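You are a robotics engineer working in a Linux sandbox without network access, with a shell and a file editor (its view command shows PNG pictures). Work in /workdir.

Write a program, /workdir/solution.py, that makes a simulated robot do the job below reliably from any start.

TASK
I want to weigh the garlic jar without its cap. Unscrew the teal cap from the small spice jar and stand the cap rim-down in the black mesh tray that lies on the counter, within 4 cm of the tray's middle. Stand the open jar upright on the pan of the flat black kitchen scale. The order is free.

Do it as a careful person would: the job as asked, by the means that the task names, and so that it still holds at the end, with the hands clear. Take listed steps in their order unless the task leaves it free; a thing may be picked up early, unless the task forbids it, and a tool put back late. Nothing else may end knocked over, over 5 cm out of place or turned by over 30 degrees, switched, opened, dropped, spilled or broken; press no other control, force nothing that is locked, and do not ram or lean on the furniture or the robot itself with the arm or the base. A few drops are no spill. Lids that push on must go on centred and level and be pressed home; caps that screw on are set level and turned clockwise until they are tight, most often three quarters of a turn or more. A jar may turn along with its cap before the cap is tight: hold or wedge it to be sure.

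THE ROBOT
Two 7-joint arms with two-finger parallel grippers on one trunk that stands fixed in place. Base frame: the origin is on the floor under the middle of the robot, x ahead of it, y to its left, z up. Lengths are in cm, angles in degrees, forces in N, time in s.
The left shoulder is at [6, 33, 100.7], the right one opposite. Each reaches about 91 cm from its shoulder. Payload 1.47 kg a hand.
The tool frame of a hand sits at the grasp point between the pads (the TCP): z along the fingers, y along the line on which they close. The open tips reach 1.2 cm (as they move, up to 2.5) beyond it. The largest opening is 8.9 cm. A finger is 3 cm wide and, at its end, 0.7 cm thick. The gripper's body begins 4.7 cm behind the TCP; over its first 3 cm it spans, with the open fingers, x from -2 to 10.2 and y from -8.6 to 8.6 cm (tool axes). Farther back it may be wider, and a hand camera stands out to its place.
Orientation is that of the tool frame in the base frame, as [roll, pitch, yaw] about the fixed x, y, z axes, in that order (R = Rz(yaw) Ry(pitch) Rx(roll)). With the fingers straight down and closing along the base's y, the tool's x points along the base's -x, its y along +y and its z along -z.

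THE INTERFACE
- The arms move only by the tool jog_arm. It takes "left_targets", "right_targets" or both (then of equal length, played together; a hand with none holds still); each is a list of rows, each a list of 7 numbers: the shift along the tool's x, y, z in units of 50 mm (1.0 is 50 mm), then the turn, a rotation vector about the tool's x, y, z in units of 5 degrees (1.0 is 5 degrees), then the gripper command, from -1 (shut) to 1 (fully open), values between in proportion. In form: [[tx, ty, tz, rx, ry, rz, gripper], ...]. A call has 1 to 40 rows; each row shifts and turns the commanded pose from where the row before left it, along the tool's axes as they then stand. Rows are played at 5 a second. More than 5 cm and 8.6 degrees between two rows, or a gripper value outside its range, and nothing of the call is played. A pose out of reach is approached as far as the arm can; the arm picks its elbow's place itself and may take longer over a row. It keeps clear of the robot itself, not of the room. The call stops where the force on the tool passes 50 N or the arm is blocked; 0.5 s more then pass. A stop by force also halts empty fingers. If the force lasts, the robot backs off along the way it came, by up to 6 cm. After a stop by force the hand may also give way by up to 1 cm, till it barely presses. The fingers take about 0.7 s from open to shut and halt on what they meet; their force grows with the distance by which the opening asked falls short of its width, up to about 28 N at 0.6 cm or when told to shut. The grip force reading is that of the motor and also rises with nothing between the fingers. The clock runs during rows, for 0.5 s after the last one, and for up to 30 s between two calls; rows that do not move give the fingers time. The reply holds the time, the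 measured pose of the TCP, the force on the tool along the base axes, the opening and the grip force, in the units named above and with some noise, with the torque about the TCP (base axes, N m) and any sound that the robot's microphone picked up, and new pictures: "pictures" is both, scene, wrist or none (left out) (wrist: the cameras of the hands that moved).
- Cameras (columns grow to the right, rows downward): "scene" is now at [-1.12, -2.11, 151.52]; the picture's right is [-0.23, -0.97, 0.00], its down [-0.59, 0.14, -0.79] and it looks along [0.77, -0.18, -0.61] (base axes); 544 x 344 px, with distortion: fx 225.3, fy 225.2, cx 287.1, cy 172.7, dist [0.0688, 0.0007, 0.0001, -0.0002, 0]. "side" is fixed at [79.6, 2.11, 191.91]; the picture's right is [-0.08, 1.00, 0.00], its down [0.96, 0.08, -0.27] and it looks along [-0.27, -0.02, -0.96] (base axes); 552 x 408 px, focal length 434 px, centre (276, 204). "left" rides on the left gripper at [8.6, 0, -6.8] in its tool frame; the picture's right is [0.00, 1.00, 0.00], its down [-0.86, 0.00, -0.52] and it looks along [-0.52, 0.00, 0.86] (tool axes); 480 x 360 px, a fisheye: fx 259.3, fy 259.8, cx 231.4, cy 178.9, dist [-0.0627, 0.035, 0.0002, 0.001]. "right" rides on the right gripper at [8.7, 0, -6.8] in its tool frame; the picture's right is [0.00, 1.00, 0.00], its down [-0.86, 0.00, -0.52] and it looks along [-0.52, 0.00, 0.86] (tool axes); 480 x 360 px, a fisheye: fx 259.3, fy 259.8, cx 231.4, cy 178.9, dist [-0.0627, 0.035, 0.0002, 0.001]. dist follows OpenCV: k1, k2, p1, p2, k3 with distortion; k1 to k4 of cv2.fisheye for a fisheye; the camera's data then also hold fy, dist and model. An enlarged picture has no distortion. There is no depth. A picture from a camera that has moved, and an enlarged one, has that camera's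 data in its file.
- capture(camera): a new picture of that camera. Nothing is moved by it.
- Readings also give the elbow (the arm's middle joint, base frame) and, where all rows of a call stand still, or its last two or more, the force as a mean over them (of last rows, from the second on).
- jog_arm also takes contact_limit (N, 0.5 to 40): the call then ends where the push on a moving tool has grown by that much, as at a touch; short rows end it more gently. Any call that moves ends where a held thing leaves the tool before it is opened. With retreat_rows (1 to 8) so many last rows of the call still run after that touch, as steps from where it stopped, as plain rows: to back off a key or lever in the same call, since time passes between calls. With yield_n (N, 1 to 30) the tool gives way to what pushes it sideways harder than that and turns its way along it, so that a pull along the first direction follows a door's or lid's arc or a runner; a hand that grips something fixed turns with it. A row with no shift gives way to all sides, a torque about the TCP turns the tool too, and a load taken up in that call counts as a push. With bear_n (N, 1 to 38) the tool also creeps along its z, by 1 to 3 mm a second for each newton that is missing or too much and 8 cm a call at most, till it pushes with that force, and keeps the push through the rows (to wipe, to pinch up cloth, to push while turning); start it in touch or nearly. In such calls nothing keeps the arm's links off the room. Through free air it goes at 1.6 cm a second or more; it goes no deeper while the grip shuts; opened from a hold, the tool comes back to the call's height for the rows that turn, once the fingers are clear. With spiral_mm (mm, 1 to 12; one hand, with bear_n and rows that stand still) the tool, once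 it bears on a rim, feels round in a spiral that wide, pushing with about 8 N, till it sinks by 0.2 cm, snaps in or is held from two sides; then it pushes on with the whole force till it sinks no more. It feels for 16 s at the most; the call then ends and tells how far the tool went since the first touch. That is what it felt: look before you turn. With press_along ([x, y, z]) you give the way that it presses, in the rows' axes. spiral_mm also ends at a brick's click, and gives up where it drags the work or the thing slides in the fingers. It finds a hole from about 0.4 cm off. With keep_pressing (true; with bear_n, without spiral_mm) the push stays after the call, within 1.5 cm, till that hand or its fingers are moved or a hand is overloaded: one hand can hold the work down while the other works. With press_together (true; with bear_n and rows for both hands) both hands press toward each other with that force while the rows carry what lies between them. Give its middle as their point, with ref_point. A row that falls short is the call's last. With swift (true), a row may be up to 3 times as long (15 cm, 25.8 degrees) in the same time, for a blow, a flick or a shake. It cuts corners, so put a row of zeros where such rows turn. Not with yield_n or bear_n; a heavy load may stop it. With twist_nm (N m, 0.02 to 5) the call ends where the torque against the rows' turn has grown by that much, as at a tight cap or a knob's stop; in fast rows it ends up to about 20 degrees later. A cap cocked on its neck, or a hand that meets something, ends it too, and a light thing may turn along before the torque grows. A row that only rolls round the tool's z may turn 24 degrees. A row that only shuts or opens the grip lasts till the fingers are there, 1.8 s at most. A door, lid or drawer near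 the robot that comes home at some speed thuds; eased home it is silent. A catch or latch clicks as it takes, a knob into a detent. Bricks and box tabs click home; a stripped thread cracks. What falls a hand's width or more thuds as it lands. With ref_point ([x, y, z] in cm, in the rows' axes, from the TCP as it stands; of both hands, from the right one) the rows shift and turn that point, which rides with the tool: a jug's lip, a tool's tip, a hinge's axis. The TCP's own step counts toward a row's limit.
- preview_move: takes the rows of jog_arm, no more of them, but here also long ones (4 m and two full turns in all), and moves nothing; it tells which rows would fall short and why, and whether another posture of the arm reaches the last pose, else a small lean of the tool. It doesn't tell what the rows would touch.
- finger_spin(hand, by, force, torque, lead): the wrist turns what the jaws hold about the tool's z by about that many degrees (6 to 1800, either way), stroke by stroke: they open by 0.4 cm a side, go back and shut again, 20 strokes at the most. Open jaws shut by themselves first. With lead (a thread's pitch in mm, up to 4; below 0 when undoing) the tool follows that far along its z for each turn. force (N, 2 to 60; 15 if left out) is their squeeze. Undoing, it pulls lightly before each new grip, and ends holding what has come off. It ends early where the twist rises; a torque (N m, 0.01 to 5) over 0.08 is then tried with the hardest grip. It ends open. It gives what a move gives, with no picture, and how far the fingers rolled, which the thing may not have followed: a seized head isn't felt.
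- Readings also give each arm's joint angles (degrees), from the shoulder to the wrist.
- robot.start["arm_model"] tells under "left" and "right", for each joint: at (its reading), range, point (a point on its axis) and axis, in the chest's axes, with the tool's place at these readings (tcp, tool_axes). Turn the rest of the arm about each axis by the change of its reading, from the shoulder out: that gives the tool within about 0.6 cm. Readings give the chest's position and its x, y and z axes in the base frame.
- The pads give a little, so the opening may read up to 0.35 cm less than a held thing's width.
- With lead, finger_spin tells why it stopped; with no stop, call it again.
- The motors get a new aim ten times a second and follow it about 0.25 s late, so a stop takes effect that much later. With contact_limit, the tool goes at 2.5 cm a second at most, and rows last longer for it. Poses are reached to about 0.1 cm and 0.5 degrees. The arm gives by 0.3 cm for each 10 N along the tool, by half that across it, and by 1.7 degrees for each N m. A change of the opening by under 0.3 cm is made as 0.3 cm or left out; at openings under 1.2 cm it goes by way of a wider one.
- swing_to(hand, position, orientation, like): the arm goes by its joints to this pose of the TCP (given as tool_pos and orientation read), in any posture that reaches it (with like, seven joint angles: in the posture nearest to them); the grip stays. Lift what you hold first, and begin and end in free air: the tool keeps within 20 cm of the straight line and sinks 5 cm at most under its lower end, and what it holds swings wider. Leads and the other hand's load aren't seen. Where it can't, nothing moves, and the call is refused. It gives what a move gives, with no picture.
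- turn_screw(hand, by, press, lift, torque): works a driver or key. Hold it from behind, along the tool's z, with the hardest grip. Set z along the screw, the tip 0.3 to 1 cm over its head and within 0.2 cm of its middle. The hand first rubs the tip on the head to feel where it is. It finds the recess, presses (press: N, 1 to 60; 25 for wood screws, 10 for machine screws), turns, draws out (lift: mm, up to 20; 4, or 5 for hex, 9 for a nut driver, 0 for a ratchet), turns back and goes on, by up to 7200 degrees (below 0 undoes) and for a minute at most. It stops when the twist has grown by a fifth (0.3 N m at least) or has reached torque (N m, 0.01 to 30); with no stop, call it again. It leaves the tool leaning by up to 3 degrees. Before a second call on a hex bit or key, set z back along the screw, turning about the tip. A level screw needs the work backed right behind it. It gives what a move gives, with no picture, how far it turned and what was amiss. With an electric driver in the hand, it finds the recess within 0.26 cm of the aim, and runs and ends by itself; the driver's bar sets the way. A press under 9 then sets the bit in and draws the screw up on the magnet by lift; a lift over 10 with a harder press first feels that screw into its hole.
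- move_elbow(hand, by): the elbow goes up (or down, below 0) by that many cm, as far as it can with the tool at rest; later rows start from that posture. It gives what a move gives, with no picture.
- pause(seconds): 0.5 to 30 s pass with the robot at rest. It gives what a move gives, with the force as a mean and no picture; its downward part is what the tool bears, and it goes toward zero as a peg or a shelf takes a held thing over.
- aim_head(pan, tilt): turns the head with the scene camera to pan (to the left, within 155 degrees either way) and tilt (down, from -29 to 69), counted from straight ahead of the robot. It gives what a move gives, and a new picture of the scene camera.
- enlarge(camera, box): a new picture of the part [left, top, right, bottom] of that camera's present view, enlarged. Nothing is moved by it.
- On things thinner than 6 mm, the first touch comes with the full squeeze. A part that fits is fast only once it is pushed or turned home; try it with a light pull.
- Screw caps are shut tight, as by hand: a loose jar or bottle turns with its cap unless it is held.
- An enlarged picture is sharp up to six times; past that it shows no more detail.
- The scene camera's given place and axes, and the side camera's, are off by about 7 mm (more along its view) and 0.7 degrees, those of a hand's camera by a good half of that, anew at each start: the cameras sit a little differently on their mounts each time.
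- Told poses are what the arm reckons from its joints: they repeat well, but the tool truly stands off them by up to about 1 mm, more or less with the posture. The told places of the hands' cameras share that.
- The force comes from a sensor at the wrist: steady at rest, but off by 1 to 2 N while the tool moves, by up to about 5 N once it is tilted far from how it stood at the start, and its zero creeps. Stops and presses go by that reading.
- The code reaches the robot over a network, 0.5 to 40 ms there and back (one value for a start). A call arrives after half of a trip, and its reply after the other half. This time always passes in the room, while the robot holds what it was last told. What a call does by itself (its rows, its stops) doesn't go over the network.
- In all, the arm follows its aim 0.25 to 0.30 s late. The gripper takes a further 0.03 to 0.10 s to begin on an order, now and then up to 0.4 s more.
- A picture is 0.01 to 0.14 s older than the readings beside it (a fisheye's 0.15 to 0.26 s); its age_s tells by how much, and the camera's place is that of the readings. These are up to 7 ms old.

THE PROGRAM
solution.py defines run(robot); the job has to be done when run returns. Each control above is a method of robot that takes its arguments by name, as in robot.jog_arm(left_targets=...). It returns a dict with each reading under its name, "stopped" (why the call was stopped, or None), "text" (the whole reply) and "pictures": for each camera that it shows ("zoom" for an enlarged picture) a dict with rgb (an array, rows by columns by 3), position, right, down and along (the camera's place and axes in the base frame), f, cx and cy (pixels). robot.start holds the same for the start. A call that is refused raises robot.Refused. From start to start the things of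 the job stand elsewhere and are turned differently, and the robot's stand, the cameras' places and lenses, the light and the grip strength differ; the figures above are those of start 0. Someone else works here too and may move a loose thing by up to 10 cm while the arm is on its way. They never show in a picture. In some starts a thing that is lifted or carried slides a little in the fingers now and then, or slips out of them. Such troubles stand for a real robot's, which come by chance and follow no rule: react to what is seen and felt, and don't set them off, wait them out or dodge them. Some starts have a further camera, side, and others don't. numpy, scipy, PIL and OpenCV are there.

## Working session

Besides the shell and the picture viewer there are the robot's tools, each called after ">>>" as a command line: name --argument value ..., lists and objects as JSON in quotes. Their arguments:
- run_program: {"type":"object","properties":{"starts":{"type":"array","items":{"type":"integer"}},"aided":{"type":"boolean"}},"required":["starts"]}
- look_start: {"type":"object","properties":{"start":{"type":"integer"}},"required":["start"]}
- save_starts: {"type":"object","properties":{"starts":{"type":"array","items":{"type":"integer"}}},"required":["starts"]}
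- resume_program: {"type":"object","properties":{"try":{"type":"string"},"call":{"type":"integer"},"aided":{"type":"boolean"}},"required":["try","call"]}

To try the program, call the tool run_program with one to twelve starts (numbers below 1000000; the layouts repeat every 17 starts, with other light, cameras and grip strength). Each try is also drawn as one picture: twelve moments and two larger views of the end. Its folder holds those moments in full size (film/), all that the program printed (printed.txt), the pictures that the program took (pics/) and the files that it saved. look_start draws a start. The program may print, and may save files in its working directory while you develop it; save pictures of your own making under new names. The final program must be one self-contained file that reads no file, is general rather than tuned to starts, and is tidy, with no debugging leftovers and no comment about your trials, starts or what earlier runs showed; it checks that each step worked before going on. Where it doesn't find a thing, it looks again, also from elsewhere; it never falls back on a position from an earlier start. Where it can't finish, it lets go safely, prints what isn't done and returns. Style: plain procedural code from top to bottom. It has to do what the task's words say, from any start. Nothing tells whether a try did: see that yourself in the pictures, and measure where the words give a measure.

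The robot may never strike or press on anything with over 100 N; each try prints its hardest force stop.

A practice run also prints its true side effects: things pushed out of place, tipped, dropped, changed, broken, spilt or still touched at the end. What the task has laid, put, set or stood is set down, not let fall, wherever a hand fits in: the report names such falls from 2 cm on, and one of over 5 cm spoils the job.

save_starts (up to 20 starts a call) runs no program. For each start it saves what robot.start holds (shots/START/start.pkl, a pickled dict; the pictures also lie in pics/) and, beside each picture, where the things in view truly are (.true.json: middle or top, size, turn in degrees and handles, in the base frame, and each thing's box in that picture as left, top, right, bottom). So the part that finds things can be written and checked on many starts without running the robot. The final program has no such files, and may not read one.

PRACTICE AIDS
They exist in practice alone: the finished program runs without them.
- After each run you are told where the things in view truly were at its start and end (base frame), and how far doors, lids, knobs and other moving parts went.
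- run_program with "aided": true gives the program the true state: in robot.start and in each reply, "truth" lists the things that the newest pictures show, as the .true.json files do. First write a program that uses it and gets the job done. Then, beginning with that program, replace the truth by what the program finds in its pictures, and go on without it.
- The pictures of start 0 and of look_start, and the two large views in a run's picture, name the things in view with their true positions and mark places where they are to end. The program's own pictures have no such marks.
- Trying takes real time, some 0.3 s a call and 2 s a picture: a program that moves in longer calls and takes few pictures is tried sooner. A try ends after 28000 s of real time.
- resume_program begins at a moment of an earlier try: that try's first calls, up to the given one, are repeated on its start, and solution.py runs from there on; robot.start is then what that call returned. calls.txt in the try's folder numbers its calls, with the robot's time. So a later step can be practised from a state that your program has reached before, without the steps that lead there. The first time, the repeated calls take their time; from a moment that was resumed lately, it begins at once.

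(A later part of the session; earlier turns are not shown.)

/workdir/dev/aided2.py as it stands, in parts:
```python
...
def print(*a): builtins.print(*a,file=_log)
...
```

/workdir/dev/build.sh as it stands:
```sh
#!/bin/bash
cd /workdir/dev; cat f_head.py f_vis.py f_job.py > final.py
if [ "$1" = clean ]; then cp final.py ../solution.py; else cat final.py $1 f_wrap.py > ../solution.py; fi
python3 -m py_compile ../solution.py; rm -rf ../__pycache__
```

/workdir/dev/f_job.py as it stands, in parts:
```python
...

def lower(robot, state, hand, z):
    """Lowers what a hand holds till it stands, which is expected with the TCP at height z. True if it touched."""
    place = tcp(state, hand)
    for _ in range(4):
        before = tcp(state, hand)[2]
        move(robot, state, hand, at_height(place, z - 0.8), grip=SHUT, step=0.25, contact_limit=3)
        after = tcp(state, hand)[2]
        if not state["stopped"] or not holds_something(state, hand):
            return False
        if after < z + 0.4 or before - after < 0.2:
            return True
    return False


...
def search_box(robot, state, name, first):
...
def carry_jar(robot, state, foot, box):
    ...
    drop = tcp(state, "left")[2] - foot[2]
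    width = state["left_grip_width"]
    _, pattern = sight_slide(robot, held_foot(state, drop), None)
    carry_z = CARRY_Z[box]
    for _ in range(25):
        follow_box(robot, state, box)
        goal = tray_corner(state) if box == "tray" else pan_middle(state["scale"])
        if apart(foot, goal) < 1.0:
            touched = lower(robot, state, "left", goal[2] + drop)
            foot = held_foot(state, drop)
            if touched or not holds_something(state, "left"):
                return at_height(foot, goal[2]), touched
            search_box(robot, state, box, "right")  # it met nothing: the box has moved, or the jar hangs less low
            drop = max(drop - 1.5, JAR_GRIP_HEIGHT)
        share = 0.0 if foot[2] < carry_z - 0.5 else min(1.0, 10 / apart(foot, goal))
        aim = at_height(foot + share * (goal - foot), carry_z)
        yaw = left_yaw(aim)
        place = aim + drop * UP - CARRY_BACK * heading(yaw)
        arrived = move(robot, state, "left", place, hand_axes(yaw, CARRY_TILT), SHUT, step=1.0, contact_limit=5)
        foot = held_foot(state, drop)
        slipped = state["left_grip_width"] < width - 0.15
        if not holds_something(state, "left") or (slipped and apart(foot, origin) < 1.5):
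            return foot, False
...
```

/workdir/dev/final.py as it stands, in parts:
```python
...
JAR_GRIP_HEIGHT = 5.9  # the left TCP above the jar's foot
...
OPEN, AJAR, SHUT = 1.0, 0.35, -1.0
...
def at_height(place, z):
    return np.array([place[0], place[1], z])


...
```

View /workdir/pics/t.png

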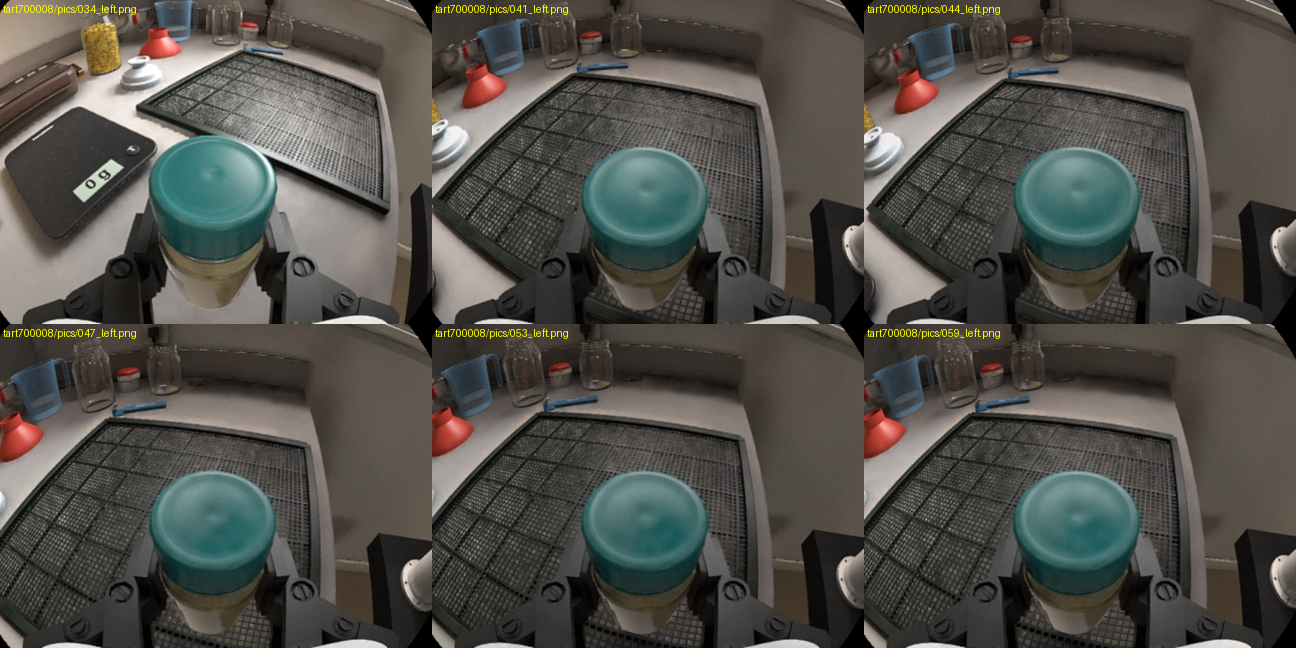

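```bash
cd /workdir/dev; python3 - <<'E'
s=open('f_job.py').read()
def r(a,b):
    global s
    assert s.count(a)==1,a
    s=s.replace(a,b)
r('''def lower(robot, state, hand, z):
    """Lowers what a hand holds till it stands, which is expected with the TCP at height z. True if it touched."""
''','''def lower(robot, state, hand, z, slack=0.0):
    """Lowers what a hand holds till it stands, with the TCP at about z or up to slack lower. True if it touched."""
''')
r('at_height(place, z - 0.8), grip=SHUT','at_height(place, z - slack - 0.8), grip=SHUT')
r('''lower(robot, state, "left", goal[2] + drop)''','''lower(robot, state, "left", goal[2] + drop, slack=drop - JAR_GRIP_HEIGHT)''')
r('''            search_box(robot, state, box, "right")  # it met nothing: the box has moved, or the jar hangs less low
            drop = max(drop - 1.5, JAR_GRIP_HEIGHT)
''','''            search_box(robot, state, box, "right")
''')
open('f_job.py','w').write(s)
E
sed -n '/^6 /,/^24 /p' ../runs/024_start700012/log.txt | cut -c1-130; echo; cut -d' ' -f2,4 ../runs/023_start700012/calls.txt | sed -n 8,125p | sed 's/jog_arm/J/;s/capture/c/' | tr '\n' ';'
```

```text
6 search_box aim_head 5 48
    find_box tray [57.6, -24.2, 0.9] 0.5s
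7 search_box aim_head 5 48
    find_box scale [75.1, 8.5, -0.3] 0.5s
8 search_jar aim_head 5 48
    find_cap [61.2, 26.8, 100.4] 
9 18.6 overlook/stand_jar_in_tray R [48.7, -35.3, 121.0] w 8.87 F [-0.4, -0.8, 0.7] 
10 20.1 take_jar L [52.8, 32.6, 108.9] w 8.87 F [-0.5, 0.4, 0.2] 
11 take_jar/stand_jar_in_tray capture left
    find_cap [64.9, 28.3, 100.4] 
12 22.0 set_grip/raise_left_hand/take_jar L [52.8, 32.6, 108.9] w 8.87 F [-0.4, 0.3, 0.0] 
13 22.9 raise_left_hand L [52.8, 32.6, 109.0] w 8.87 F [0.0, 0.2, -0.1] 
14 23.9 take_jar L [56.1, 33.4, 108.8] w 8.87 F [-0.3, 0.4, 0.0] 
15 take_jar/stand_jar_in_tray capture left
    find_cap [65.0, 28.2, 100.4] 
16 29.6 take_jar/stand_jar_in_tray L [56.2, 33.4, 96.9] w 8.87 F [-0.1, 0.2, 0.2] 
17 take_jar/stand_jar_in_tray capture left
    find_cap [65.1, 28.2, 100.4] 
18 32.2 take_jar/stand_jar_in_tray L [60.1, 31.0, 96.9] w 8.87 F [-0.3, 0.2, 0.0] 
19 take_jar/stand_jar_in_tray capture left
    find_cap [65.1, 28.2, 100.4] 
20 34.8 take_jar/stand_jar_in_tray L [64.1, 28.9, 96.9] w 8.87 F [-0.2, 0.1, 0.1] 
21 take_jar/stand_jar_in_tray capture left
    find_cap [65.0, 28.3, 100.4] 
22 35.9 close_on_jar/take_jar L [64.6, 28.6, 96.9] w 8.87 F [0.0, 0.3, 0.1] 
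23 38.1 set_grip/close_on_jar/take_jar L [64.6, 28.6, 96.9] w 4.25 F [0.0, 0.1, 0.1] 
24 sight_slide/g capture left

17.0 aim_head;18.4 J;20.0 J;20.0 c;21.8 J;22.8 J;23.8 J;23.8 c;29.4 J;29.4 c;32.1 J;32.1 c;34.7 J;34.7 c;35.8 J;37.9 J;38.0 c;38.0 c;40.3 J;40.4 c;40.4 c;45.2 J;45.3 c;45.3 c;50.2 J;50.2 c;50.2 c;55.1 J;55.1 c;55.1 c;60.0 J;60.0 c;60.0 c;62.5 J;62.5 c;62.5 c;66.3 J;68.3 J;68.3 c;69.4 J;71.6 J;73.8 J;73.8 c;77.0 J;77.0 c;79.0 J;80.2 J;82.1 J;85.9 J;87.8 J;90.8 J;92.8 J;95.8 J;98.0 J;100.9 J;102.9 J;105.9 J;108.1 J;111.0 J;113.2 J;116.2 J;118.4 J;121.3 J;124.1 J;130.9 J;135.3 J;138.2 J;140.1 J;142.1 J;142.1 c;146.5 J;148.4 J;149.8 J;152.0 J;152.0 c;152.1 c;154.5 J;154.5 c;154.5 c;155.9 J;158.1 J;159.2 J;160.6 J;160.6 c;161.7 J;161.7 c;167.4 J;167.4 c;170.3 J;170.3 c;172.9 J;172.9 c;174.0 J;176.1 J;176.2 c;176.2 c;178.6 J;178.6 c;178.7 c;183.5 J;183.6 c;183.6 c;184.9 J;184.9 c;185.0 c;189.8 J;189.8 c;189.9 c;194.7 J;194.7 c;194.8 c;198.7 J;198.8 c;198.8 c;202.2 J;204.3 J;205.7 J;207.1 J;
```

```bash
cd /workdir/dev; ./build.sh clean; awk 'length>120{print FILENAME": "FNR}' final.py; md5sum ../solution.py
cat > ends.py <<'E'
# last close picture of the cap and last left picture of each try; carry heights tell of slides and slips
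import sys,glob,json,os,numpy as np
from PIL import Image,ImageDraw
ds=sorted(glob.glob('/workdir/runs/'+sys.argv[1]+'_*'),key=lambda s:int(s.split('start')[1])); T=[]
for d in ds:
    L=sorted(glob.glob(d+'/pics/*_left.png')); R=sorted(glob.glob(d+'/pics/*_right.png'))
    z=[json.load(open(f[:-3]+'json'))['position'][2] for f in L[1:]]
    print(os.path.basename(d)[9:],' '.join(f'{v-100:.1f}' for v in z))
    t=Image.new('RGB',(320,160)); t.paste(Image.open(R[-1]).crop((170,100,310,240)).resize((160,160)),(0,0)); t.paste(Image.open(L[-1]).crop((150,90,330,270)).resize((160,160)),(160,0))
    ImageDraw.Draw(t).text((2,2),os.path.basename(d)[9:],fill='yellow'); T.append(t)
M=Image.new('RGB',(1280,160*((len(T)+3)//4)))
for i,t in enumerate(T): M.paste(t,(320*(i%4),160*(i//4)))
M.save('/workdir/pics/ends.png')
E
python3 ends.py 023
```

```text
c90fe09336e375b267c8d1f0e9c8733d  ../solution.py
700001 18.9 6.9 6.9 6.9 6.9 10.8 10.7 10.8 10.7 7.4 6.7 7.4 11.3 11.3 11.3 11.4 11.4 21.0
700002 18.9 6.9 7.0 6.9 6.9 10.8 10.7 10.7 10.7 10.8 7.4 6.8 7.4 11.3 11.3 11.2 11.2 11.4 20.9
700003 19.0 18.9 18.9 7.0 6.8 7.0 6.9 10.8 10.8 11.9 11.9 10.7 8.4 6.7 7.4 11.3 11.3 11.3 11.3 11.3 21.0
700004 18.9 6.9 6.9 7.0 6.8 10.8 10.6 10.6 7.3 6.7 7.5 11.3 11.3 11.4 11.4 11.3 21.0
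700005 19.0 6.9 6.9 7.0 6.8 10.7 10.6 10.7 7.4 6.8 7.4 11.3 11.3 11.3 11.3 11.3 21.0
700006 18.9 6.9 6.9 6.9 7.0 10.7 10.8 10.8 10.7 10.8 7.5 6.8 7.5 11.3 11.3 11.4 11.3 11.3 21.0
700007 18.9 7.0 6.9 7.0 6.9 10.7 10.7 10.8 7.4 6.8 7.4 11.4 11.3 11.3 11.4 11.3 21.0
700008 18.9 6.9 6.9 6.9 7.0 10.7 10.8 10.7 10.8 10.7 12.0 12.1 10.8 10.7 10.7 10.7 10.8 10.8 10.8 10.7 10.7 10.8 10.8 10.8 10.8 10.8 10.8 10.8 10.7 10.8
700009 18.9 7.0 7.0 6.8 6.9 10.8 10.7 10.7 10.8 10.8 7.5 6.7 7.4 11.3 11.3 11.4 11.2 11.3 21.0
700010 18.9 7.0 6.9 6.9 6.9 10.8 10.7 10.7 10.7 10.7 7.5 6.8 7.4 11.4 11.3 11.4 11.3 12.3 12.2 21.1
700011 18.8 7.0 6.9 7.0 6.9 10.8 10.7 10.8 10.7 7.4 6.8 7.4 11.3 11.3 11.4 11.3 11.3 21.0
700012 18.9 18.9 7.0 6.9 6.9 6.9 10.8 10.7 10.8 10.7 10.8 10.6 7.5 6.7 7.4 11.3 21.0 19.4 7.5 7.4 7.4 7.5 11.3 11.3 12.5 12.4 12.5 12.4 21.0
```

>>> run_program --starts '[700008,700013,700014,700015,700016,700017,700018,700019,700020,700021,700022,700023]'

```text
start 700008: the program ran to its end; ended at 190 s after 107 calls; force stops 0; side effects: none; picture: runs/025_start700008/film.png
truly, at the start (base frame, cm): spice jar middle [58.3, 26.9, 96.0], turned 76.0 degrees; lid middle [58.3, 26.9, 100.4], turned 76.0 degrees; bottom drying tray top [60.0, -28.0, 91.5], turned -90.0 degrees; kitchen scale pan top [80.8, 5.0, 92.8], turned -90.0 degrees; bottom drying tray middle [60.0, -28.3, 91.6], turned -90.0 degrees; kitchen scale tare button middle [70.4, -0.5, 92.9], slid to -0.0 (shut 0.0, open 0.2)
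truly, at the end (base frame, cm): spice jar middle [80.2, 4.5, 97.8], turned 61.0 degrees; lid middle [60.0, -27.7, 92.4], turned -32.0 degrees; bottom drying tray top [60.0, -28.0, 91.5], turned -90.0 degrees; kitchen scale pan top [80.8, 5.0, 92.8], turned -90.0 degrees; bottom drying tray middle [60.0, -28.3, 91.6], turned -90.0 degrees; kitchen scale tare button middle [70.4, -0.5, 92.9], slid to -0.0 (shut 0.0, open 0.2); jar sealer adapter middle [88.0, -18.0, 93.6], turned -90.0 degrees; lid lifter middle [74.9, -53.3, 91.9], turned 25.0 degrees; empty quart jar middle [88.5, -55.0, 99.6], turned -110.0 degrees; top right unit drawer middle [60.7, -50.5, 78.1], slid to 0.0 (shut 0.0, open 47.5); empty pint jar middle [74.0, -65.0, 97.1], turned -80.0 degrees; kitchen scale middle [79.0, 5.0, 91.9], turned -90.0 degrees
truly, parts that move: kitchen scale tare button slides from 0 (shut) to 2 (open) mm: -0 at the start, -0 to -0 on the way, -0 at the end; top right unit drawer slides from 0 (shut) to 475 (open) mm: 0 at the start, 0 to 0 on the way, 0 at the end; second right unit drawer slides from 0 (shut) to 475 (open) mm: 0 at the start, 0 to 0 on the way, 0 at the end; sealer lock lever turns from 0 (shut) to 75 (open) degrees: 0 at the start, 0 to 0 on the way, 0 at the end; sealer lid turns from 0 (shut) to 100 (open) degrees: -0 at the start, -0 to -0 on the way, -0 at the end; vacuum button slides from 0 (shut) to 2 (open) mm: -0 at the start, -0 to -0 on the way, -0 at the end; seal button slides from 0 (shut) to 2 (open) mm: -0 at the start, -0 to -0 on the way, -0 at the end; stop button slides from 0 (shut) to 2 (open) mm: -0 at the start, -0 to -0 on the way, -0 at the end
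Done: the cap stands in the tray and the open jar on the scale.

start 700013: the program ran to its end; ended at 195 s after 108 calls; force stops 0; side effects: none; picture: runs/025_start700013/film.png
truly, at the start (base frame, cm): spice jar middle [50.8, 35.4, 96.0], turned 22.0 degrees; lid middle [50.8, 35.4, 100.4], turned 22.0 degrees; bottom drying tray top [60.0, -18.0, 91.5], turned -90.0 degrees; kitchen scale pan top [80.8, 15.0, 92.8], turned -90.0 degrees
truly, at the end (base frame, cm): spice jar middle [80.4, 15.4, 97.8], turned 7.0 degrees; lid middle [60.3, -18.5, 92.4], turned -92.0 degrees; bottom drying tray top [60.0, -18.0, 91.5], turned -90.0 degrees; kitchen scale pan top [80.8, 15.0, 92.8], turned -90.0 degrees; bottom drying tray middle [60.0, -18.3, 91.6], turned -90.0 degrees; jar sealer adapter middle [88.0, -8.0, 93.6], turned -90.0 degrees; kitchen scale tare button middle [70.4, 9.5, 92.9], slid to -0.0 (shut 0.0, open 0.2); lid lifter middle [75.0, -43.3, 91.9], turned 25.0 degrees; empty quart jar middle [88.5, -45.0, 99.6], turned -110.0 degrees; top right unit drawer middle [60.7, -40.5, 78.1], slid to 0.0 (shut 0.0, open 47.5); empty pint jar middle [74.0, -55.0, 97.1], turned -80.0 degrees; kitchen scale middle [79.0, 15.0, 91.9], turned -90.0 degrees
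truly, parts that move: kitchen scale tare button slides from 0 (shut) to 2 (open) mm: -0 at the start, -0 to -0 on the way, -0 at the end; top right unit drawer slides from 0 (shut) to 475 (open) mm: 0 at the start, 0 to 0 on the way, 0 at the end; second right unit drawer slides from 0 (shut) to 475 (open) mm: 0 at the start, 0 to 0 on the way, 0 at the end; sealer lock lever turns from 0 (shut) to 75 (open) degrees: 0 at the start, 0 to 0 on the way, 0 at the end; sealer lid turns from 0 (shut) to 100 (open) degrees: -0 at the start, -0 to -0 on the way, -0 at the end; vacuum button slides from 0 (shut) to 2 (open) mm: -0 at the start, -0 to -0 on the way, -0 at the end; seal button slides from 0 (shut) to 2 (open) mm: -0 at the start, -0 to -0 on the way, -0 at the end; stop button slides from 0 (shut) to 2 (open) mm: -0 at the start, -0 to -0 on the way, -0 at the end
Done: the cap stands in the tray and the open jar on the scale.

start 700014: the program ran to its end; ended at 187 s after 104 calls; force stops 0; side effects: none; picture: runs/025_start700014/film.png
truly, at the start (base frame, cm): spice jar middle [48.9, 29.3, 96.0], turned 125.0 degrees; lid middle [48.9, 29.3, 100.4], turned 125.0 degrees; bottom drying tray top [60.0, -18.0, 91.5], turned -90.0 degrees; kitchen scale pan top [80.8, 15.0, 92.8], turned -90.0 degrees; bottom drying tray middle [60.0, -18.3, 91.6], turned -90.0 degrees
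truly, at the end (base frame, cm): spice jar middle [80.0, 14.7, 97.8], turned 128.0 degrees; lid middle [60.3, -18.0, 92.4], turned 33.0 degrees; bottom drying tray top [60.0, -18.0, 91.5], turned -90.0 degrees; kitchen scale pan top [80.8, 15.0, 92.8], turned -90.0 degrees; bottom drying tray middle [60.0, -18.3, 91.6], turned -90.0 degrees; jar sealer adapter middle [88.0, -8.0, 93.6], turned -90.0 degrees; kitchen scale tare button middle [70.4, 9.5, 92.9], slid to -0.0 (shut 0.0, open 0.2); lid lifter middle [74.9, -43.3, 91.9], turned 25.0 degrees; empty quart jar middle [88.5, -45.0, 99.6], turned -110.0 degrees; top right unit drawer middle [60.7, -40.5, 78.1], slid to 0.0 (shut 0.0, open 47.5); empty pint jar middle [74.0, -55.0, 97.1], turned -80.0 degrees; kitchen scale middle [79.0, 15.0, 91.9], turned -90.0 degrees
truly, parts that move: kitchen scale tare button slides from 0 (shut) to 2 (open) mm: -0 at the start, -0 to -0 on the way, -0 at the end; top right unit drawer slides from 0 (shut) to 475 (open) mm: 0 at the start, 0 to 0 on the way, 0 at the end; second right unit drawer slides from 0 (shut) to 475 (open) mm: 0 at the start, 0 to 0 on the way, 0 at the end; sealer lock lever turns from 0 (shut) to 75 (open) degrees: 0 at the start, 0 to 0 on the way, 0 at the end; sealer lid turns from 0 (shut) to 100 (open) degrees: -0 at the start, -0 to -0 on the way, -0 at the end; stop button slides from 0 (shut) to 2 (open) mm: -0 at the start, -0 to -0 on the way, -0 at the end; vacuum button slides from 0 (shut) to 2 (open) mm: -0 at the start, -0 to -0 on the way, -0 at the end; seal button slides from 0 (shut) to 2 (open) mm: -0 at the start, -0 to -0 on the way, -0 at the end
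Done: the cap stands in the tray and the open jar on the scale.

start 700015: the program ran to its end; ended at 181 s after 104 calls; force stops 0; side effects: none; picture: runs/025_start700015/film.png
truly, at the start (base frame, cm): spice jar middle [40.9, 19.4, 96.0], turned -12.0 degrees; lid middle [40.9, 19.4, 100.4], turned -12.0 degrees; bottom drying tray top [60.0, -23.0, 91.5], turned -90.0 degrees; kitchen scale pan top [80.8, 10.0, 92.8], turned -90.0 degrees; bottom drying tray middle [60.0, -23.3, 91.6], turned -90.0 degrees; kitchen scale tare button middle [70.4, 4.5, 92.9], slid to -0.0 (shut 0.0, open 0.2)
truly, at the end (base frame, cm): spice jar middle [81.2, 11.0, 97.8], turned 13.0 degrees; lid middle [59.9, -23.6, 92.4], turned -83.0 degrees; bottom drying tray top [60.0, -23.0, 91.5], turned -90.0 degrees; kitchen scale pan top [80.8, 10.0, 92.8], turned -90.0 degrees; bottom drying tray middle [60.0, -23.3, 91.6], turned -90.0 degrees; jar sealer adapter middle [88.0, -13.0, 93.6], turned -90.0 degrees; lid lifter middle [74.9, -48.3, 91.9], turned 25.0 degrees; kitchen scale tare button middle [70.4, 4.5, 92.9], slid to -0.0 (shut 0.0, open 0.2); empty quart jar middle [88.5, -50.0, 99.6], turned -110.0 degrees; top right unit drawer middle [60.7, -45.5, 78.1], slid to 0.0 (shut 0.0, open 47.5); empty pint jar middle [74.0, -60.0, 97.1], turned -80.0 degrees; kitchen scale middle [79.0, 10.0, 91.9], turned -90.0 degrees
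truly, parts that move: kitchen scale tare button slides from 0 (shut) to 2 (open) mm: -0 at the start, -0 to -0 on the way, -0 at the end; top right unit drawer slides from 0 (shut) to 475 (open) mm: 0 at the start, 0 to 0 on the way, 0 at the end; second right unit drawer slides from 0 (shut) to 475 (open) mm: 0 at the start, 0 to 0 on the way, 0 at the end; sealer lock lever turns from 0 (shut) to 75 (open) degrees: 0 at the start, 0 to 0 on the way, 0 at the end; sealer lid turns from 0 (shut) to 100 (open) degrees: -0 at the start, -0 to -0 on the way, -0 at the end; seal button slides from 0 (shut) to 2 (open) mm: -0 at the start, -0 to -0 on the way, -0 at the end; vacuum button slides from 0 (shut) to 2 (open) mm: -0 at the start, -0 to -0 on the way, -0 at the end; stop button slides from 0 (shut) to 2 (open) mm: -0 at the start, -0 to -0 on the way, -0 at the end
Done: the cap stands in the tray and the open jar on the scale.

start 700016: the program ran to its end; ended at 187 s after 107 calls; force stops 0; side effects: none; picture: runs/025_start700016/film.png
truly, at the start (base frame, cm): spice jar middle [50.0, 31.8, 96.0], turned 53.0 degrees; lid middle [50.0, 31.8, 100.4], turned 53.0 degrees; bottom drying tray top [51.3, -22.2, 91.5], turned -94.0 degrees; kitchen scale pan top [75.8, 10.0, 92.8], turned -90.0 degrees; kitchen scale tare button middle [65.4, 4.5, 92.9], slid to -0.0 (shut 0.0, open 0.2); bottom drying tray middle [51.3, -22.5, 91.6], turned -94.0 degrees; kitchen scale middle [74.0, 10.0, 91.9], turned -90.0 degrees
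truly, at the end (base frame, cm): spice jar middle [74.9, 10.1, 97.8], turned 50.0 degrees; lid middle [51.5, -22.3, 92.4], turned -50.0 degrees; bottom drying tray top [51.3, -22.2, 91.5], turned -94.0 degrees; kitchen scale pan top [75.8, 10.0, 92.8], turned -90.0 degrees; bottom drying tray middle [51.3, -22.5, 91.6], turned -94.0 degrees; kitchen scale tare button middle [65.4, 4.5, 92.9], slid to -0.0 (shut 0.0, open 0.2); lid lifter middle [69.9, -48.3, 91.9], turned 25.0 degrees; jar sealer adapter middle [83.0, -13.0, 93.6], turned -90.0 degrees; top right unit drawer middle [55.7, -45.5, 78.1], slid to 0.0 (shut 0.0, open 47.5); grey hose plug middle [74.6, 24.9, 91.6], turned 61.0 degrees
truly, parts that move: kitchen scale tare button slides from 0 (shut) to 2 (open) mm: -0 at the start, -0 to -0 on the way, -0 at the end; top right unit drawer slides from 0 (shut) to 475 (open) mm: 0 at the start, 0 to 0 on the way, 0 at the end; second right unit drawer slides from 0 (shut) to 475 (open) mm: 0 at the start, 0 to 0 on the way, 0 at the end; sealer lock lever turns from 0 (shut) to 75 (open) degrees: 0 at the start, 0 to 0 on the way, 0 at the end; sealer lid turns from 0 (shut) to 100 (open) degrees: -0 at the start, -0 to -0 on the way, -0 at the end; seal button slides from 0 (shut) to 2 (open) mm: -0 at the start, -0 to -0 on the way, -0 at the end; vacuum button slides from 0 (shut) to 2 (open) mm: -0 at the start, -0 to -0 on the way, -0 at the end; stop button slides from 0 (shut) to 2 (open) mm: -0 at the start, -0 to -0 on the way, -0 at the end
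Done: the cap stands in the tray and the open jar on the scale.

start 700017: the program ran to its end; ended at 189 s after 107 calls; force stops 0; side effects: none; picture: runs/025_start700017/film.png
truly, at the start (base frame, cm): spice jar middle [44.1, 20.0, 96.0], turned -148.0 degrees; lid middle [44.1, 20.0, 100.4], turned -148.0 degrees; bottom drying tray top [55.0, -33.0, 91.5], turned -90.0 degrees; kitchen scale pan top [75.8, 0.0, 92.8], turned -90.0 degrees; kitchen scale tare button middle [65.4, -5.5, 92.9], slid to -0.0 (shut 0.0, open 0.2); bottom drying tray middle [55.0, -33.3, 91.6], turned -90.0 degrees; kitchen scale middle [74.0, 0.0, 91.9], turned -90.0 degrees; grey hose plug middle [74.6, 14.9, 91.6], turned 61.0 degrees
truly, at the end (base frame, cm): spice jar middle [75.6, 0.6, 97.8], turned -139.0 degrees; lid middle [55.3, -33.8, 92.4], turned 125.0 degrees; bottom drying tray top [55.0, -33.0, 91.5], turned -90.0 degrees; kitchen scale pan top [75.8, 0.0, 92.8], turned -90.0 degrees; bottom drying tray middle [55.0, -33.3, 91.6], turned -90.0 degrees; lid lifter middle [69.9, -58.3, 91.9], turned 25.0 degrees; jar sealer adapter middle [83.0, -23.0, 93.6], turned -90.0 degrees; kitchen scale tare button middle [65.4, -5.5, 92.9], slid to -0.0 (shut 0.0, open 0.2); empty quart jar middle [83.5, -60.0, 99.6], turned -110.0 degrees; top right unit drawer middle [55.7, -55.5, 78.1], slid to 0.0 (shut 0.0, open 47.5); empty pint jar middle [69.0, -70.0, 97.1], turned -80.0 degrees; kitchen scale middle [74.0, 0.0, 91.9], turned -90.0 degrees
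truly, parts that move: kitchen scale tare button slides from 0 (shut) to 2 (open) mm: -0 at the start, -0 to -0 on the way, -0 at the end; top right unit drawer slides from 0 (shut) to 475 (open) mm: 0 at the start, 0 to 0 on the way, 0 at the end; second right unit drawer slides from 0 (shut) to 475 (open) mm: 0 at the start, 0 to 0 on the way, 0 at the end; dial turns from 0 (shut) to 355 (open) degrees: 0 at the start, 0 to 0 on the way, 0 at the end; sealer lock lever turns from 0 (shut) to 75 (open) degrees: 0 at the start, 0 to 0 on the way, 0 at the end; sealer lid turns from 0 (shut) to 100 (open) degrees: -0 at the start, -0 to -0 on the way, -0 at the end; vacuum button slides from 0 (shut) to 2 (open) mm: -0 at the start, -0 to -0 on the way, -0 at the end; seal button slides from 0 (shut) to 2 (open) mm: -0 at the start, -0 to -0 on the way, -0 at the end
Done: the cap stands in the tray and the open jar on the scale.

start 700018: the program ran to its end; ended at 176 s after 101 calls; force stops 0; side effects: none; picture: runs/025_start700018/film.png
truly, at the start (base frame, cm): spice jar middle [36.7, 12.8, 96.0], turned 158.0 degrees; lid middle [36.7, 12.8, 100.4], turned 158.0 degrees; bottom drying tray top [55.0, -18.0, 91.5], turned -90.0 degrees; kitchen scale pan top [75.8, 15.0, 92.8], turned -90.0 degrees; bottom drying tray middle [55.0, -18.3, 91.6], turned -90.0 degrees; kitchen scale tare button middle [65.4, 9.5, 92.9], slid to -0.0 (shut 0.0, open 0.2)
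truly, at the end (base frame, cm): spice jar middle [75.5, 15.2, 97.8], turned -163.0 degrees; lid middle [55.4, -18.2, 92.4], turned 96.0 degrees; bottom drying tray top [55.0, -18.0, 91.5], turned -90.0 degrees; kitchen scale pan top [75.8, 15.0, 92.8], turned -90.0 degrees; bottom drying tray middle [55.0, -18.3, 91.6], turned -90.0 degrees; jar sealer adapter middle [83.0, -8.0, 93.6], turned -90.0 degrees; kitchen scale tare button middle [65.4, 9.5, 92.9], slid to -0.0 (shut 0.0, open 0.2); lid lifter middle [69.9, -43.3, 91.9], turned 25.0 degrees; empty quart jar middle [83.5, -45.0, 99.6], turned -110.0 degrees; top right unit drawer middle [55.7, -40.5, 78.1], slid to 0.0 (shut 0.0, open 47.5); grey hose plug middle [74.6, 29.9, 91.6], turned 61.0 degrees; empty pint jar middle [69.0, -55.0, 97.1], turned -80.0 degrees; kitchen scale middle [74.0, 15.0, 91.9], turned -90.0 degrees
truly, parts that move: kitchen scale tare button slides from 0 (shut) to 2 (open) mm: -0 at the start, -0 to -0 on the way, -0 at the end; top right unit drawer slides from 0 (shut) to 475 (open) mm: 0 at the start, 0 to 0 on the way, 0 at the end; second right unit drawer slides from 0 (shut) to 475 (open) mm: 0 at the start, 0 to 0 on the way, 0 at the end; sealer lock lever turns from 0 (shut) to 75 (open) degrees: 0 at the start, 0 to 0 on the way, 0 at the end; sealer lid turns from 0 (shut) to 100 (open) degrees: -0 at the start, -0 to -0 on the way, -0 at the end; vacuum button slides from 0 (shut) to 2 (open) mm: -0 at the start, -0 to -0 on the way, -0 at the end; seal button slides from 0 (shut) to 2 (open) mm: -0 at the start, -0 to -0 on the way, -0 at the end; stop button slides from 0 (shut) to 2 (open) mm: -0 at the start, -0 to -0 on the way, -0 at the end
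Done: the cap stands in the tray and the open jar on the scale.

start 700019: the program ran to its end; ended at 185 s after 104 calls; force stops 0; side effects: none; picture: runs/025_start700019/film.png
truly, at the start (base frame, cm): spice jar middle [43.8, 24.9, 96.0], turned 96.0 degrees; lid middle [43.8, 24.9, 100.4], turned 96.0 degrees; bottom drying tray top [60.0, -23.0, 91.5], turned -90.0 degrees; kitchen scale pan top [80.8, 10.0, 92.8], turned -90.0 degrees
truly, at the end (base frame, cm): spice jar middle [80.5, 10.5, 97.8], turned 109.0 degrees; lid middle [60.3, -23.3, 92.4], turned 13.0 degrees; bottom drying tray top [60.0, -23.0, 91.5], turned -90.0 degrees; kitchen scale pan top [80.8, 10.0, 92.8], turned -90.0 degrees; bottom drying tray middle [60.0, -23.3, 91.6], turned -90.0 degrees; jar sealer adapter middle [88.0, -13.0, 93.6], turned -90.0 degrees; kitchen scale tare button middle [70.4, 4.5, 92.9], slid to -0.0 (shut 0.0, open 0.2); lid lifter middle [74.9, -48.3, 91.9], turned 25.0 degrees; empty quart jar middle [88.5, -50.0, 99.6], turned -110.0 degrees; top right unit drawer middle [60.7, -45.5, 78.1], slid to 0.0 (shut 0.0, open 47.5); empty pint jar middle [74.0, -60.0, 97.1], turned -80.0 degrees; kitchen scale middle [79.0, 10.0, 91.9], turned -90.0 degrees
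truly, parts that move: kitchen scale tare button slides from 0 (shut) to 2 (open) mm: -0 at the start, -0 to -0 on the way, -0 at the end; top right unit drawer slides from 0 (shut) to 475 (open) mm: 0 at the start, 0 to 0 on the way, 0 at the end; second right unit drawer slides from 0 (shut) to 475 (open) mm: 0 at the start, 0 to 0 on the way, 0 at the end; sealer lock lever turns from 0 (shut) to 75 (open) degrees: 0 at the start, 0 to 0 on the way, 0 at the end; sealer lid turns from 0 (shut) to 100 (open) degrees: -0 at the start, -0 to -0 on the way, -0 at the end; vacuum button slides from 0 (shut) to 2 (open) mm: -0 at the start, -0 to -0 on the way, -0 at the end; seal button slides from 0 (shut) to 2 (open) mm: -0 at the start, -0 to -0 on the way, -0 at the end; stop button slides from 0 (shut) to 2 (open) mm: -0 at the start, -0 to -0 on the way, -0 at the end
Done: the cap stands in the tray and the open jar on the scale.

start 700020: the program ran to its end; ended at 173 s after 98 calls; force stops 0; side effects: none; picture: runs/025_start700020/film.png
truly, at the start (base frame, cm): spice jar middle [28.2, 6.0, 96.0], turned -173.0 degrees; lid middle [28.2, 6.0, 100.4], turned -173.0 degrees; bottom drying tray top [45.0, -23.0, 91.5], turned -90.0 degrees; kitchen scale pan top [65.8, 10.0, 92.8], turned -90.0 degrees; bottom drying tray middle [45.0, -23.3, 91.6], turned -90.0 degrees; kitchen scale tare button middle [55.4, 4.5, 92.9], slid to -0.0 (shut 0.0, open 0.2); kitchen scale middle [64.0, 10.0, 91.9], turned -90.0 degrees; jar sealer adapter middle [73.0, -13.0, 93.6], turned -90.0 degrees
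truly, at the end (base frame, cm): spice jar middle [65.7, 10.4, 97.8], turned -119.0 degrees; lid middle [45.5, -23.3, 92.4], turned 143.0 degrees; bottom drying tray top [45.0, -23.0, 91.5], turned -90.0 degrees; kitchen scale pan top [65.8, 10.0, 92.8], turned -90.0 degrees; bottom drying tray middle [45.0, -23.3, 91.6], turned -90.0 degrees; jar sealer adapter middle [73.0, -13.0, 93.6], turned -90.0 degrees; lid lifter middle [59.9, -48.3, 91.9], turned 25.0 degrees; kitchen scale tare button middle [55.4, 4.5, 92.9], slid to -0.0 (shut 0.0, open 0.2); screw band middle [68.6, 47.2, 91.9], turned -90.0 degrees; grey hose plug middle [64.6, 24.9, 91.6], turned 61.0 degrees; flat jar lid middle [68.6, 47.2, 91.2], turned 70.0 degrees; empty quart jar middle [73.5, -50.0, 99.6], turned -110.0 degrees; clear hose middle [79.0, 36.5, 96.6]; top right unit drawer middle [45.7, -45.5, 78.1], slid to 0.0 (shut 0.0, open 47.5); empty pint jar middle [59.0, -60.0, 97.1], turned -80.0 degrees; kitchen scale middle [64.0, 10.0, 91.9], turned -90.0 degrees
truly, parts that move: kitchen scale tare button slides from 0 (shut) to 2 (open) mm: -0 at the start, -0 to -0 on the way, -0 at the end; top right unit drawer slides from 0 (shut) to 475 (open) mm: 0 at the start, 0 to 0 on the way, 0 at the end; second right unit drawer slides from 0 (shut) to 475 (open) mm: 0 at the start, 0 to 0 on the way, 0 at the end; sealer lock lever turns from 0 (shut) to 75 (open) degrees: 0 at the start, 0 to 0 on the way, 0 at the end; sealer lid turns from 0 (shut) to 100 (open) degrees: -0 at the start, -0 to -0 on the way, -0 at the end; stop button slides from 0 (shut) to 2 (open) mm: -0 at the start, -0 to -0 on the way, -0 at the end; vacuum button slides from 0 (shut) to 2 (open) mm: -0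 at the start, -0 to -0 on the way, -0 at the end; seal button slides from 0 (shut) to 2 (open) mm: -0 at the start, -0 to -0 on the way, -0 at the end
Done: the cap stands in the tray and the open jar on the scale.

start 700021: the program ran to its end; ended at 180 s after 100 calls; force stops 0; side effects: none; picture: runs/025_start700021/film.png
truly, at the start (base frame, cm): spice jar middle [49.4, 3.4, 96.0], turned -75.0 degrees; lid middle [49.4, 3.4, 100.4], turned -75.0 degrees; bottom drying tray top [54.8, -21.8, 91.5], turned 85.0 degrees; kitchen scale pan top [80.8, 10.0, 92.8], turned -90.0 degrees; bottom drying tray middle [54.8, -21.6, 91.6], turned 85.0 degrees
truly, at the end (base frame, cm): spice jar middle [79.9, 9.6, 97.8], turned -55.0 degrees; lid middle [55.3, -20.7, 92.4], turned -151.0 degrees; bottom drying tray top [54.8, -21.8, 91.5], turned 85.0 degrees; kitchen scale pan top [80.8, 10.0, 92.8], turned -90.0 degrees; bottom drying tray middle [54.8, -21.6, 91.6], turned 85.0 degrees; kitchen scale tare button middle [70.4, 4.5, 92.9], slid to -0.0 (shut 0.0, open 0.2); jar sealer adapter middle [88.0, -13.0, 93.6], turned -90.0 degrees; lid lifter middle [74.9, -48.3, 91.9], turned 25.0 degrees; top right unit drawer middle [60.7, -45.5, 78.1], slid to 0.0 (shut 0.0, open 47.5)
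truly, parts that move: kitchen scale tare button slides from 0 (shut) to 2 (open) mm: -0 at the start, -0 to -0 on the way, -0 at the end; top right unit drawer slides from 0 (shut) to 475 (open) mm: 0 at the start, 0 to 0 on the way, 0 at the end; second right unit drawer slides from 0 (shut) to 475 (open) mm: 0 at the start, 0 to 0 on the way, 0 at the end; sealer lock lever turns from 0 (shut) to 75 (open) degrees: 0 at the start, 0 to 0 on the way, 0 at the end; sealer lid turns from 0 (shut) to 100 (open) degrees: -0 at the start, -0 to -0 on the way, -0 at the end; vacuum button slides from 0 (shut) to 2 (open) mm: -0 at the start, -0 to -0 on the way, -0 at the end; seal button slides from 0 (shut) to 2 (open) mm: -0 at the start, -0 to -0 on the way, -0 at the end; stop button slides from 0 (shut) to 2 (open) mm: -0 at the start, -0 to -0 on the way, -0 at the end
Done: the cap stands in the tray and the open jar on the scale.

start 700022: the program ran to its end; ended at 178 s after 104 calls; force stops 0; side effects: none; picture: runs/025_start700022/film.png
truly, at the start (base frame, cm): spice jar middle [37.6, 11.4, 96.0], turned -123.0 degrees; lid middle [37.6, 11.4, 100.4], turned -123.0 degrees; bottom drying tray top [55.0, -13.0, 91.5], turned -90.0 degrees; kitchen scale pan top [75.8, 20.0, 92.8], turned -90.0 degrees; bottom drying tray middle [55.0, -13.3, 91.6], turned -90.0 degrees; kitchen scale tare button middle [65.4, 14.5, 92.9], slid to -0.0 (shut 0.0, open 0.2)
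truly, at the end (base frame, cm): spice jar middle [76.1, 20.0, 97.8], turned -81.0 degrees; lid middle [55.2, -13.6, 92.4], turned 176.0 degrees; bottom drying tray top [55.0, -13.0, 91.5], turned -90.0 degrees; kitchen scale pan top [75.8, 20.0, 92.8], turned -90.0 degrees; bottom drying tray middle [55.0, -13.3, 91.6], turned -90.0 degrees; lid lifter middle [70.0, -38.3, 91.9], turned 25.0 degrees; jar sealer adapter middle [83.0, -3.0, 93.6], turned -90.0 degrees; kitchen scale tare button middle [65.4, 14.5, 92.9], slid to -0.0 (shut 0.0, open 0.2); empty quart jar middle [83.5, -40.0, 99.6], turned -110.0 degrees; grey hose plug middle [74.6, 34.9, 91.6], turned 61.0 degrees; top right unit drawer middle [55.7, -35.5, 78.1], slid to 0.0 (shut 0.0, open 47.5); empty pint jar middle [69.0, -50.0, 97.1], turned -80.0 degrees; kitchen scale middle [74.0, 20.0, 91.9], turned -90.0 degrees
truly, parts that move: kitchen scale tare button slides from 0 (shut) to 2 (open) mm: -0 at the start, -0 to -0 on the way, -0 at the end; top right unit drawer slides from 0 (shut) to 475 (open) mm: 0 at the start, 0 to 0 on the way, 0 at the end; second right unit drawer slides from 0 (shut) to 475 (open) mm: 0 at the start, 0 to 0 on the way, 0 at the end; sealer lock lever turns from 0 (shut) to 75 (open) degrees: 0 at the start, 0 to 0 on the way, 0 at the end; sealer lid turns from 0 (shut) to 100 (open) degrees: -0 at the start, -0 to -0 on the way, -0 at the end; seal button slides from 0 (shut) to 2 (open) mm: -0 at the start, -0 to -0 on the way, -0 at the end; vacuum button slides from 0 (shut) to 2 (open) mm: -0 at the start, -0 to -0 on the way, -0 at the end; stop button slides from 0 (shut) to 2 (open) mm: -0 at the start, -0 to -0 on the way, -0 at the end
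Done: the cap stands in the tray and the open jar on the scale.

start 700023: the program ran to its end; ended at 186 s after 104 calls; force stops 0; side effects: none; picture: runs/025_start700023/film.png
truly, at the start (base frame, cm): spice jar middle [51.6, 31.1, 96.0], turned 44.0 degrees; lid middle [51.6, 31.1, 100.4], turned 44.0 degrees; bottom drying tray top [60.0, -13.0, 91.5], turned -90.0 degrees; kitchen scale pan top [80.8, 20.0, 92.8], turned -90.0 degrees; bottom drying tray middle [60.0, -13.3, 91.6], turned -90.0 degrees
truly, at the end (base frame, cm): spice jar middle [81.6, 19.5, 97.8], turned 46.0 degrees; lid middle [59.6, -13.4, 92.4], turned -52.0 degrees; bottom drying tray top [60.0, -13.0, 91.5], turned -90.0 degrees; kitchen scale pan top [80.8, 20.0, 92.8], turned -90.0 degrees; bottom drying tray middle [60.0, -13.3, 91.6], turned -90.0 degrees; kitchen scale tare button middle [70.4, 14.5, 92.9], slid to -0.0 (shut 0.0, open 0.2); jar sealer adapter middle [88.0, -3.0, 93.6], turned -90.0 degrees; lid lifter middle [74.9, -38.3, 91.9], turned 25.0 degrees; empty quart jar middle [88.5, -40.0, 99.6], turned -110.0 degrees; top right unit drawer middle [60.7, -35.5, 78.1], slid to 0.0 (shut 0.0, open 47.5); empty pint jar middle [74.0, -50.0, 97.1], turned -80.0 degrees; kitchen scale middle [79.0, 20.0, 91.9], turned -90.0 degrees
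truly, parts that move: kitchen scale tare button slides from 0 (shut) to 2 (open) mm: -0 at the start, -0 to -0 on the way, -0 at the end; top right unit drawer slides from 0 (shut) to 475 (open) mm: 0 at the start, 0 to 0 on the way, 0 at the end; second right unit drawer slides from 0 (shut) to 475 (open) mm: 0 at the start, 0 to 0 on the way, 0 at the end; sealer lock lever turns from 0 (shut) to 75 (open) degrees: 0 at the start, 0 to 0 on the way, 0 at the end; sealer lid turns from 0 (shut) to 100 (open) degrees: -0 at the start, -0 to -0 on the way, -0 at the end; seal button slides from 0 (shut) to 2 (open) mm: -0 at the start, -0 to -0 on the way, -0 at the end; vacuum button slides from 0 (shut) to 2 (open) mm: -0 at the start, -0 to -0 on the way, -0 at the end; stop button slides from 0 (shut) to 2 (open) mm: -0 at the start, -0 to -0 on the way, -0 at the end
Done: the cap stands in the tray and the open jar on the scale.
```

```bash
cd /workdir/dev; python3 ends.py 025; md5sum ../solution.py ../runs/025_start700023/solution.py
```

```text
700008 18.9 7.0 6.9 6.9 7.0 10.7 10.8 10.8 10.8 10.8 10.8 7.4 6.7 7.4 11.3 11.3 11.3 11.2 11.3 21.0
700013 18.9 7.0 6.9 6.8 7.0 10.8 10.8 10.8 10.8 10.8 10.8 7.5 6.8 7.4 11.3 15.3 15.3 15.8 21.0
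700014 18.9 7.0 6.9 7.0 6.9 10.7 10.7 10.7 10.7 10.7 7.4 6.8 7.5 11.4 11.3 11.3 11.4 11.4 20.9
700015 18.9 7.0 6.9 6.9 6.9 10.7 10.7 10.7 10.6 10.7 7.4 6.8 7.4 11.4 11.3 11.2 11.2 11.3 21.0
700016 18.9 6.9 7.0 6.9 6.9 10.7 10.8 10.8 10.6 10.7 10.7 7.4 6.8 7.4 11.3 11.3 11.3 11.3 11.3 21.0
700017 18.9 7.0 7.0 7.0 6.8 10.7 10.6 10.7 10.7 10.6 10.7 7.4 6.8 7.4 11.3 11.3 11.4 11.3 11.3 21.0
700018 18.9 6.9 6.9 7.0 7.0 10.7 10.8 10.7 10.8 7.5 6.7 7.4 11.3 11.3 11.3 11.4 11.3 21.0
700019 18.8 7.0 6.9 6.9 6.9 10.8 10.7 10.7 10.8 10.8 7.5 6.8 7.4 11.2 11.3 11.3 11.3 11.3 21.0
700020 19.0 6.9 6.9 6.9 7.0 10.8 10.7 10.8 7.5 6.8 7.4 11.3 11.3 11.3 11.3 11.3 21.1
700021 28.0 19.0 6.9 6.9 6.9 7.0 10.8 10.8 10.8 7.5 6.8 7.4 11.3 11.3 11.3 11.3 11.3 21.1
700022 19.0 6.9 6.9 6.9 6.9 10.7 10.7 10.6 7.4 6.8 7.4 11.2 12.5 12.4 12.9 13.0 13.0 13.0 21.0
700023 18.8 6.9 6.9 6.9 7.0 10.7 10.7 10.8 10.8 10.7 7.4 6.7 7.4 11.3 11.4 11.4 11.3 11.3 21.0
c90fe09336e375b267c8d1f0e9c8733d  ../solution.py
c90fe09336e375b267c8d1f0e9c8733d  ../runs/025_start700023/solution.py
```

View /workdir/pics/ends.png

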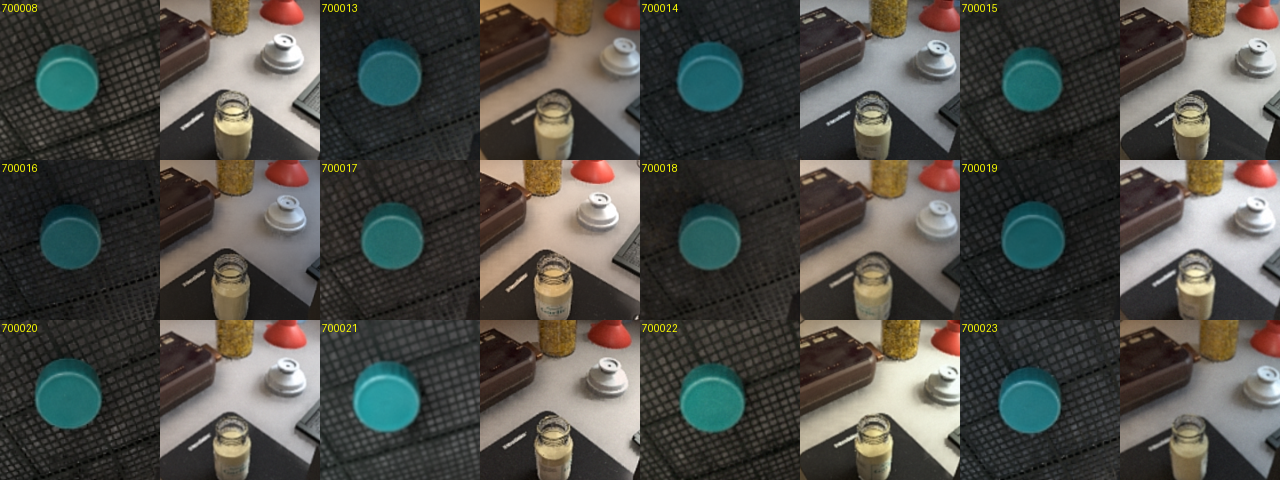

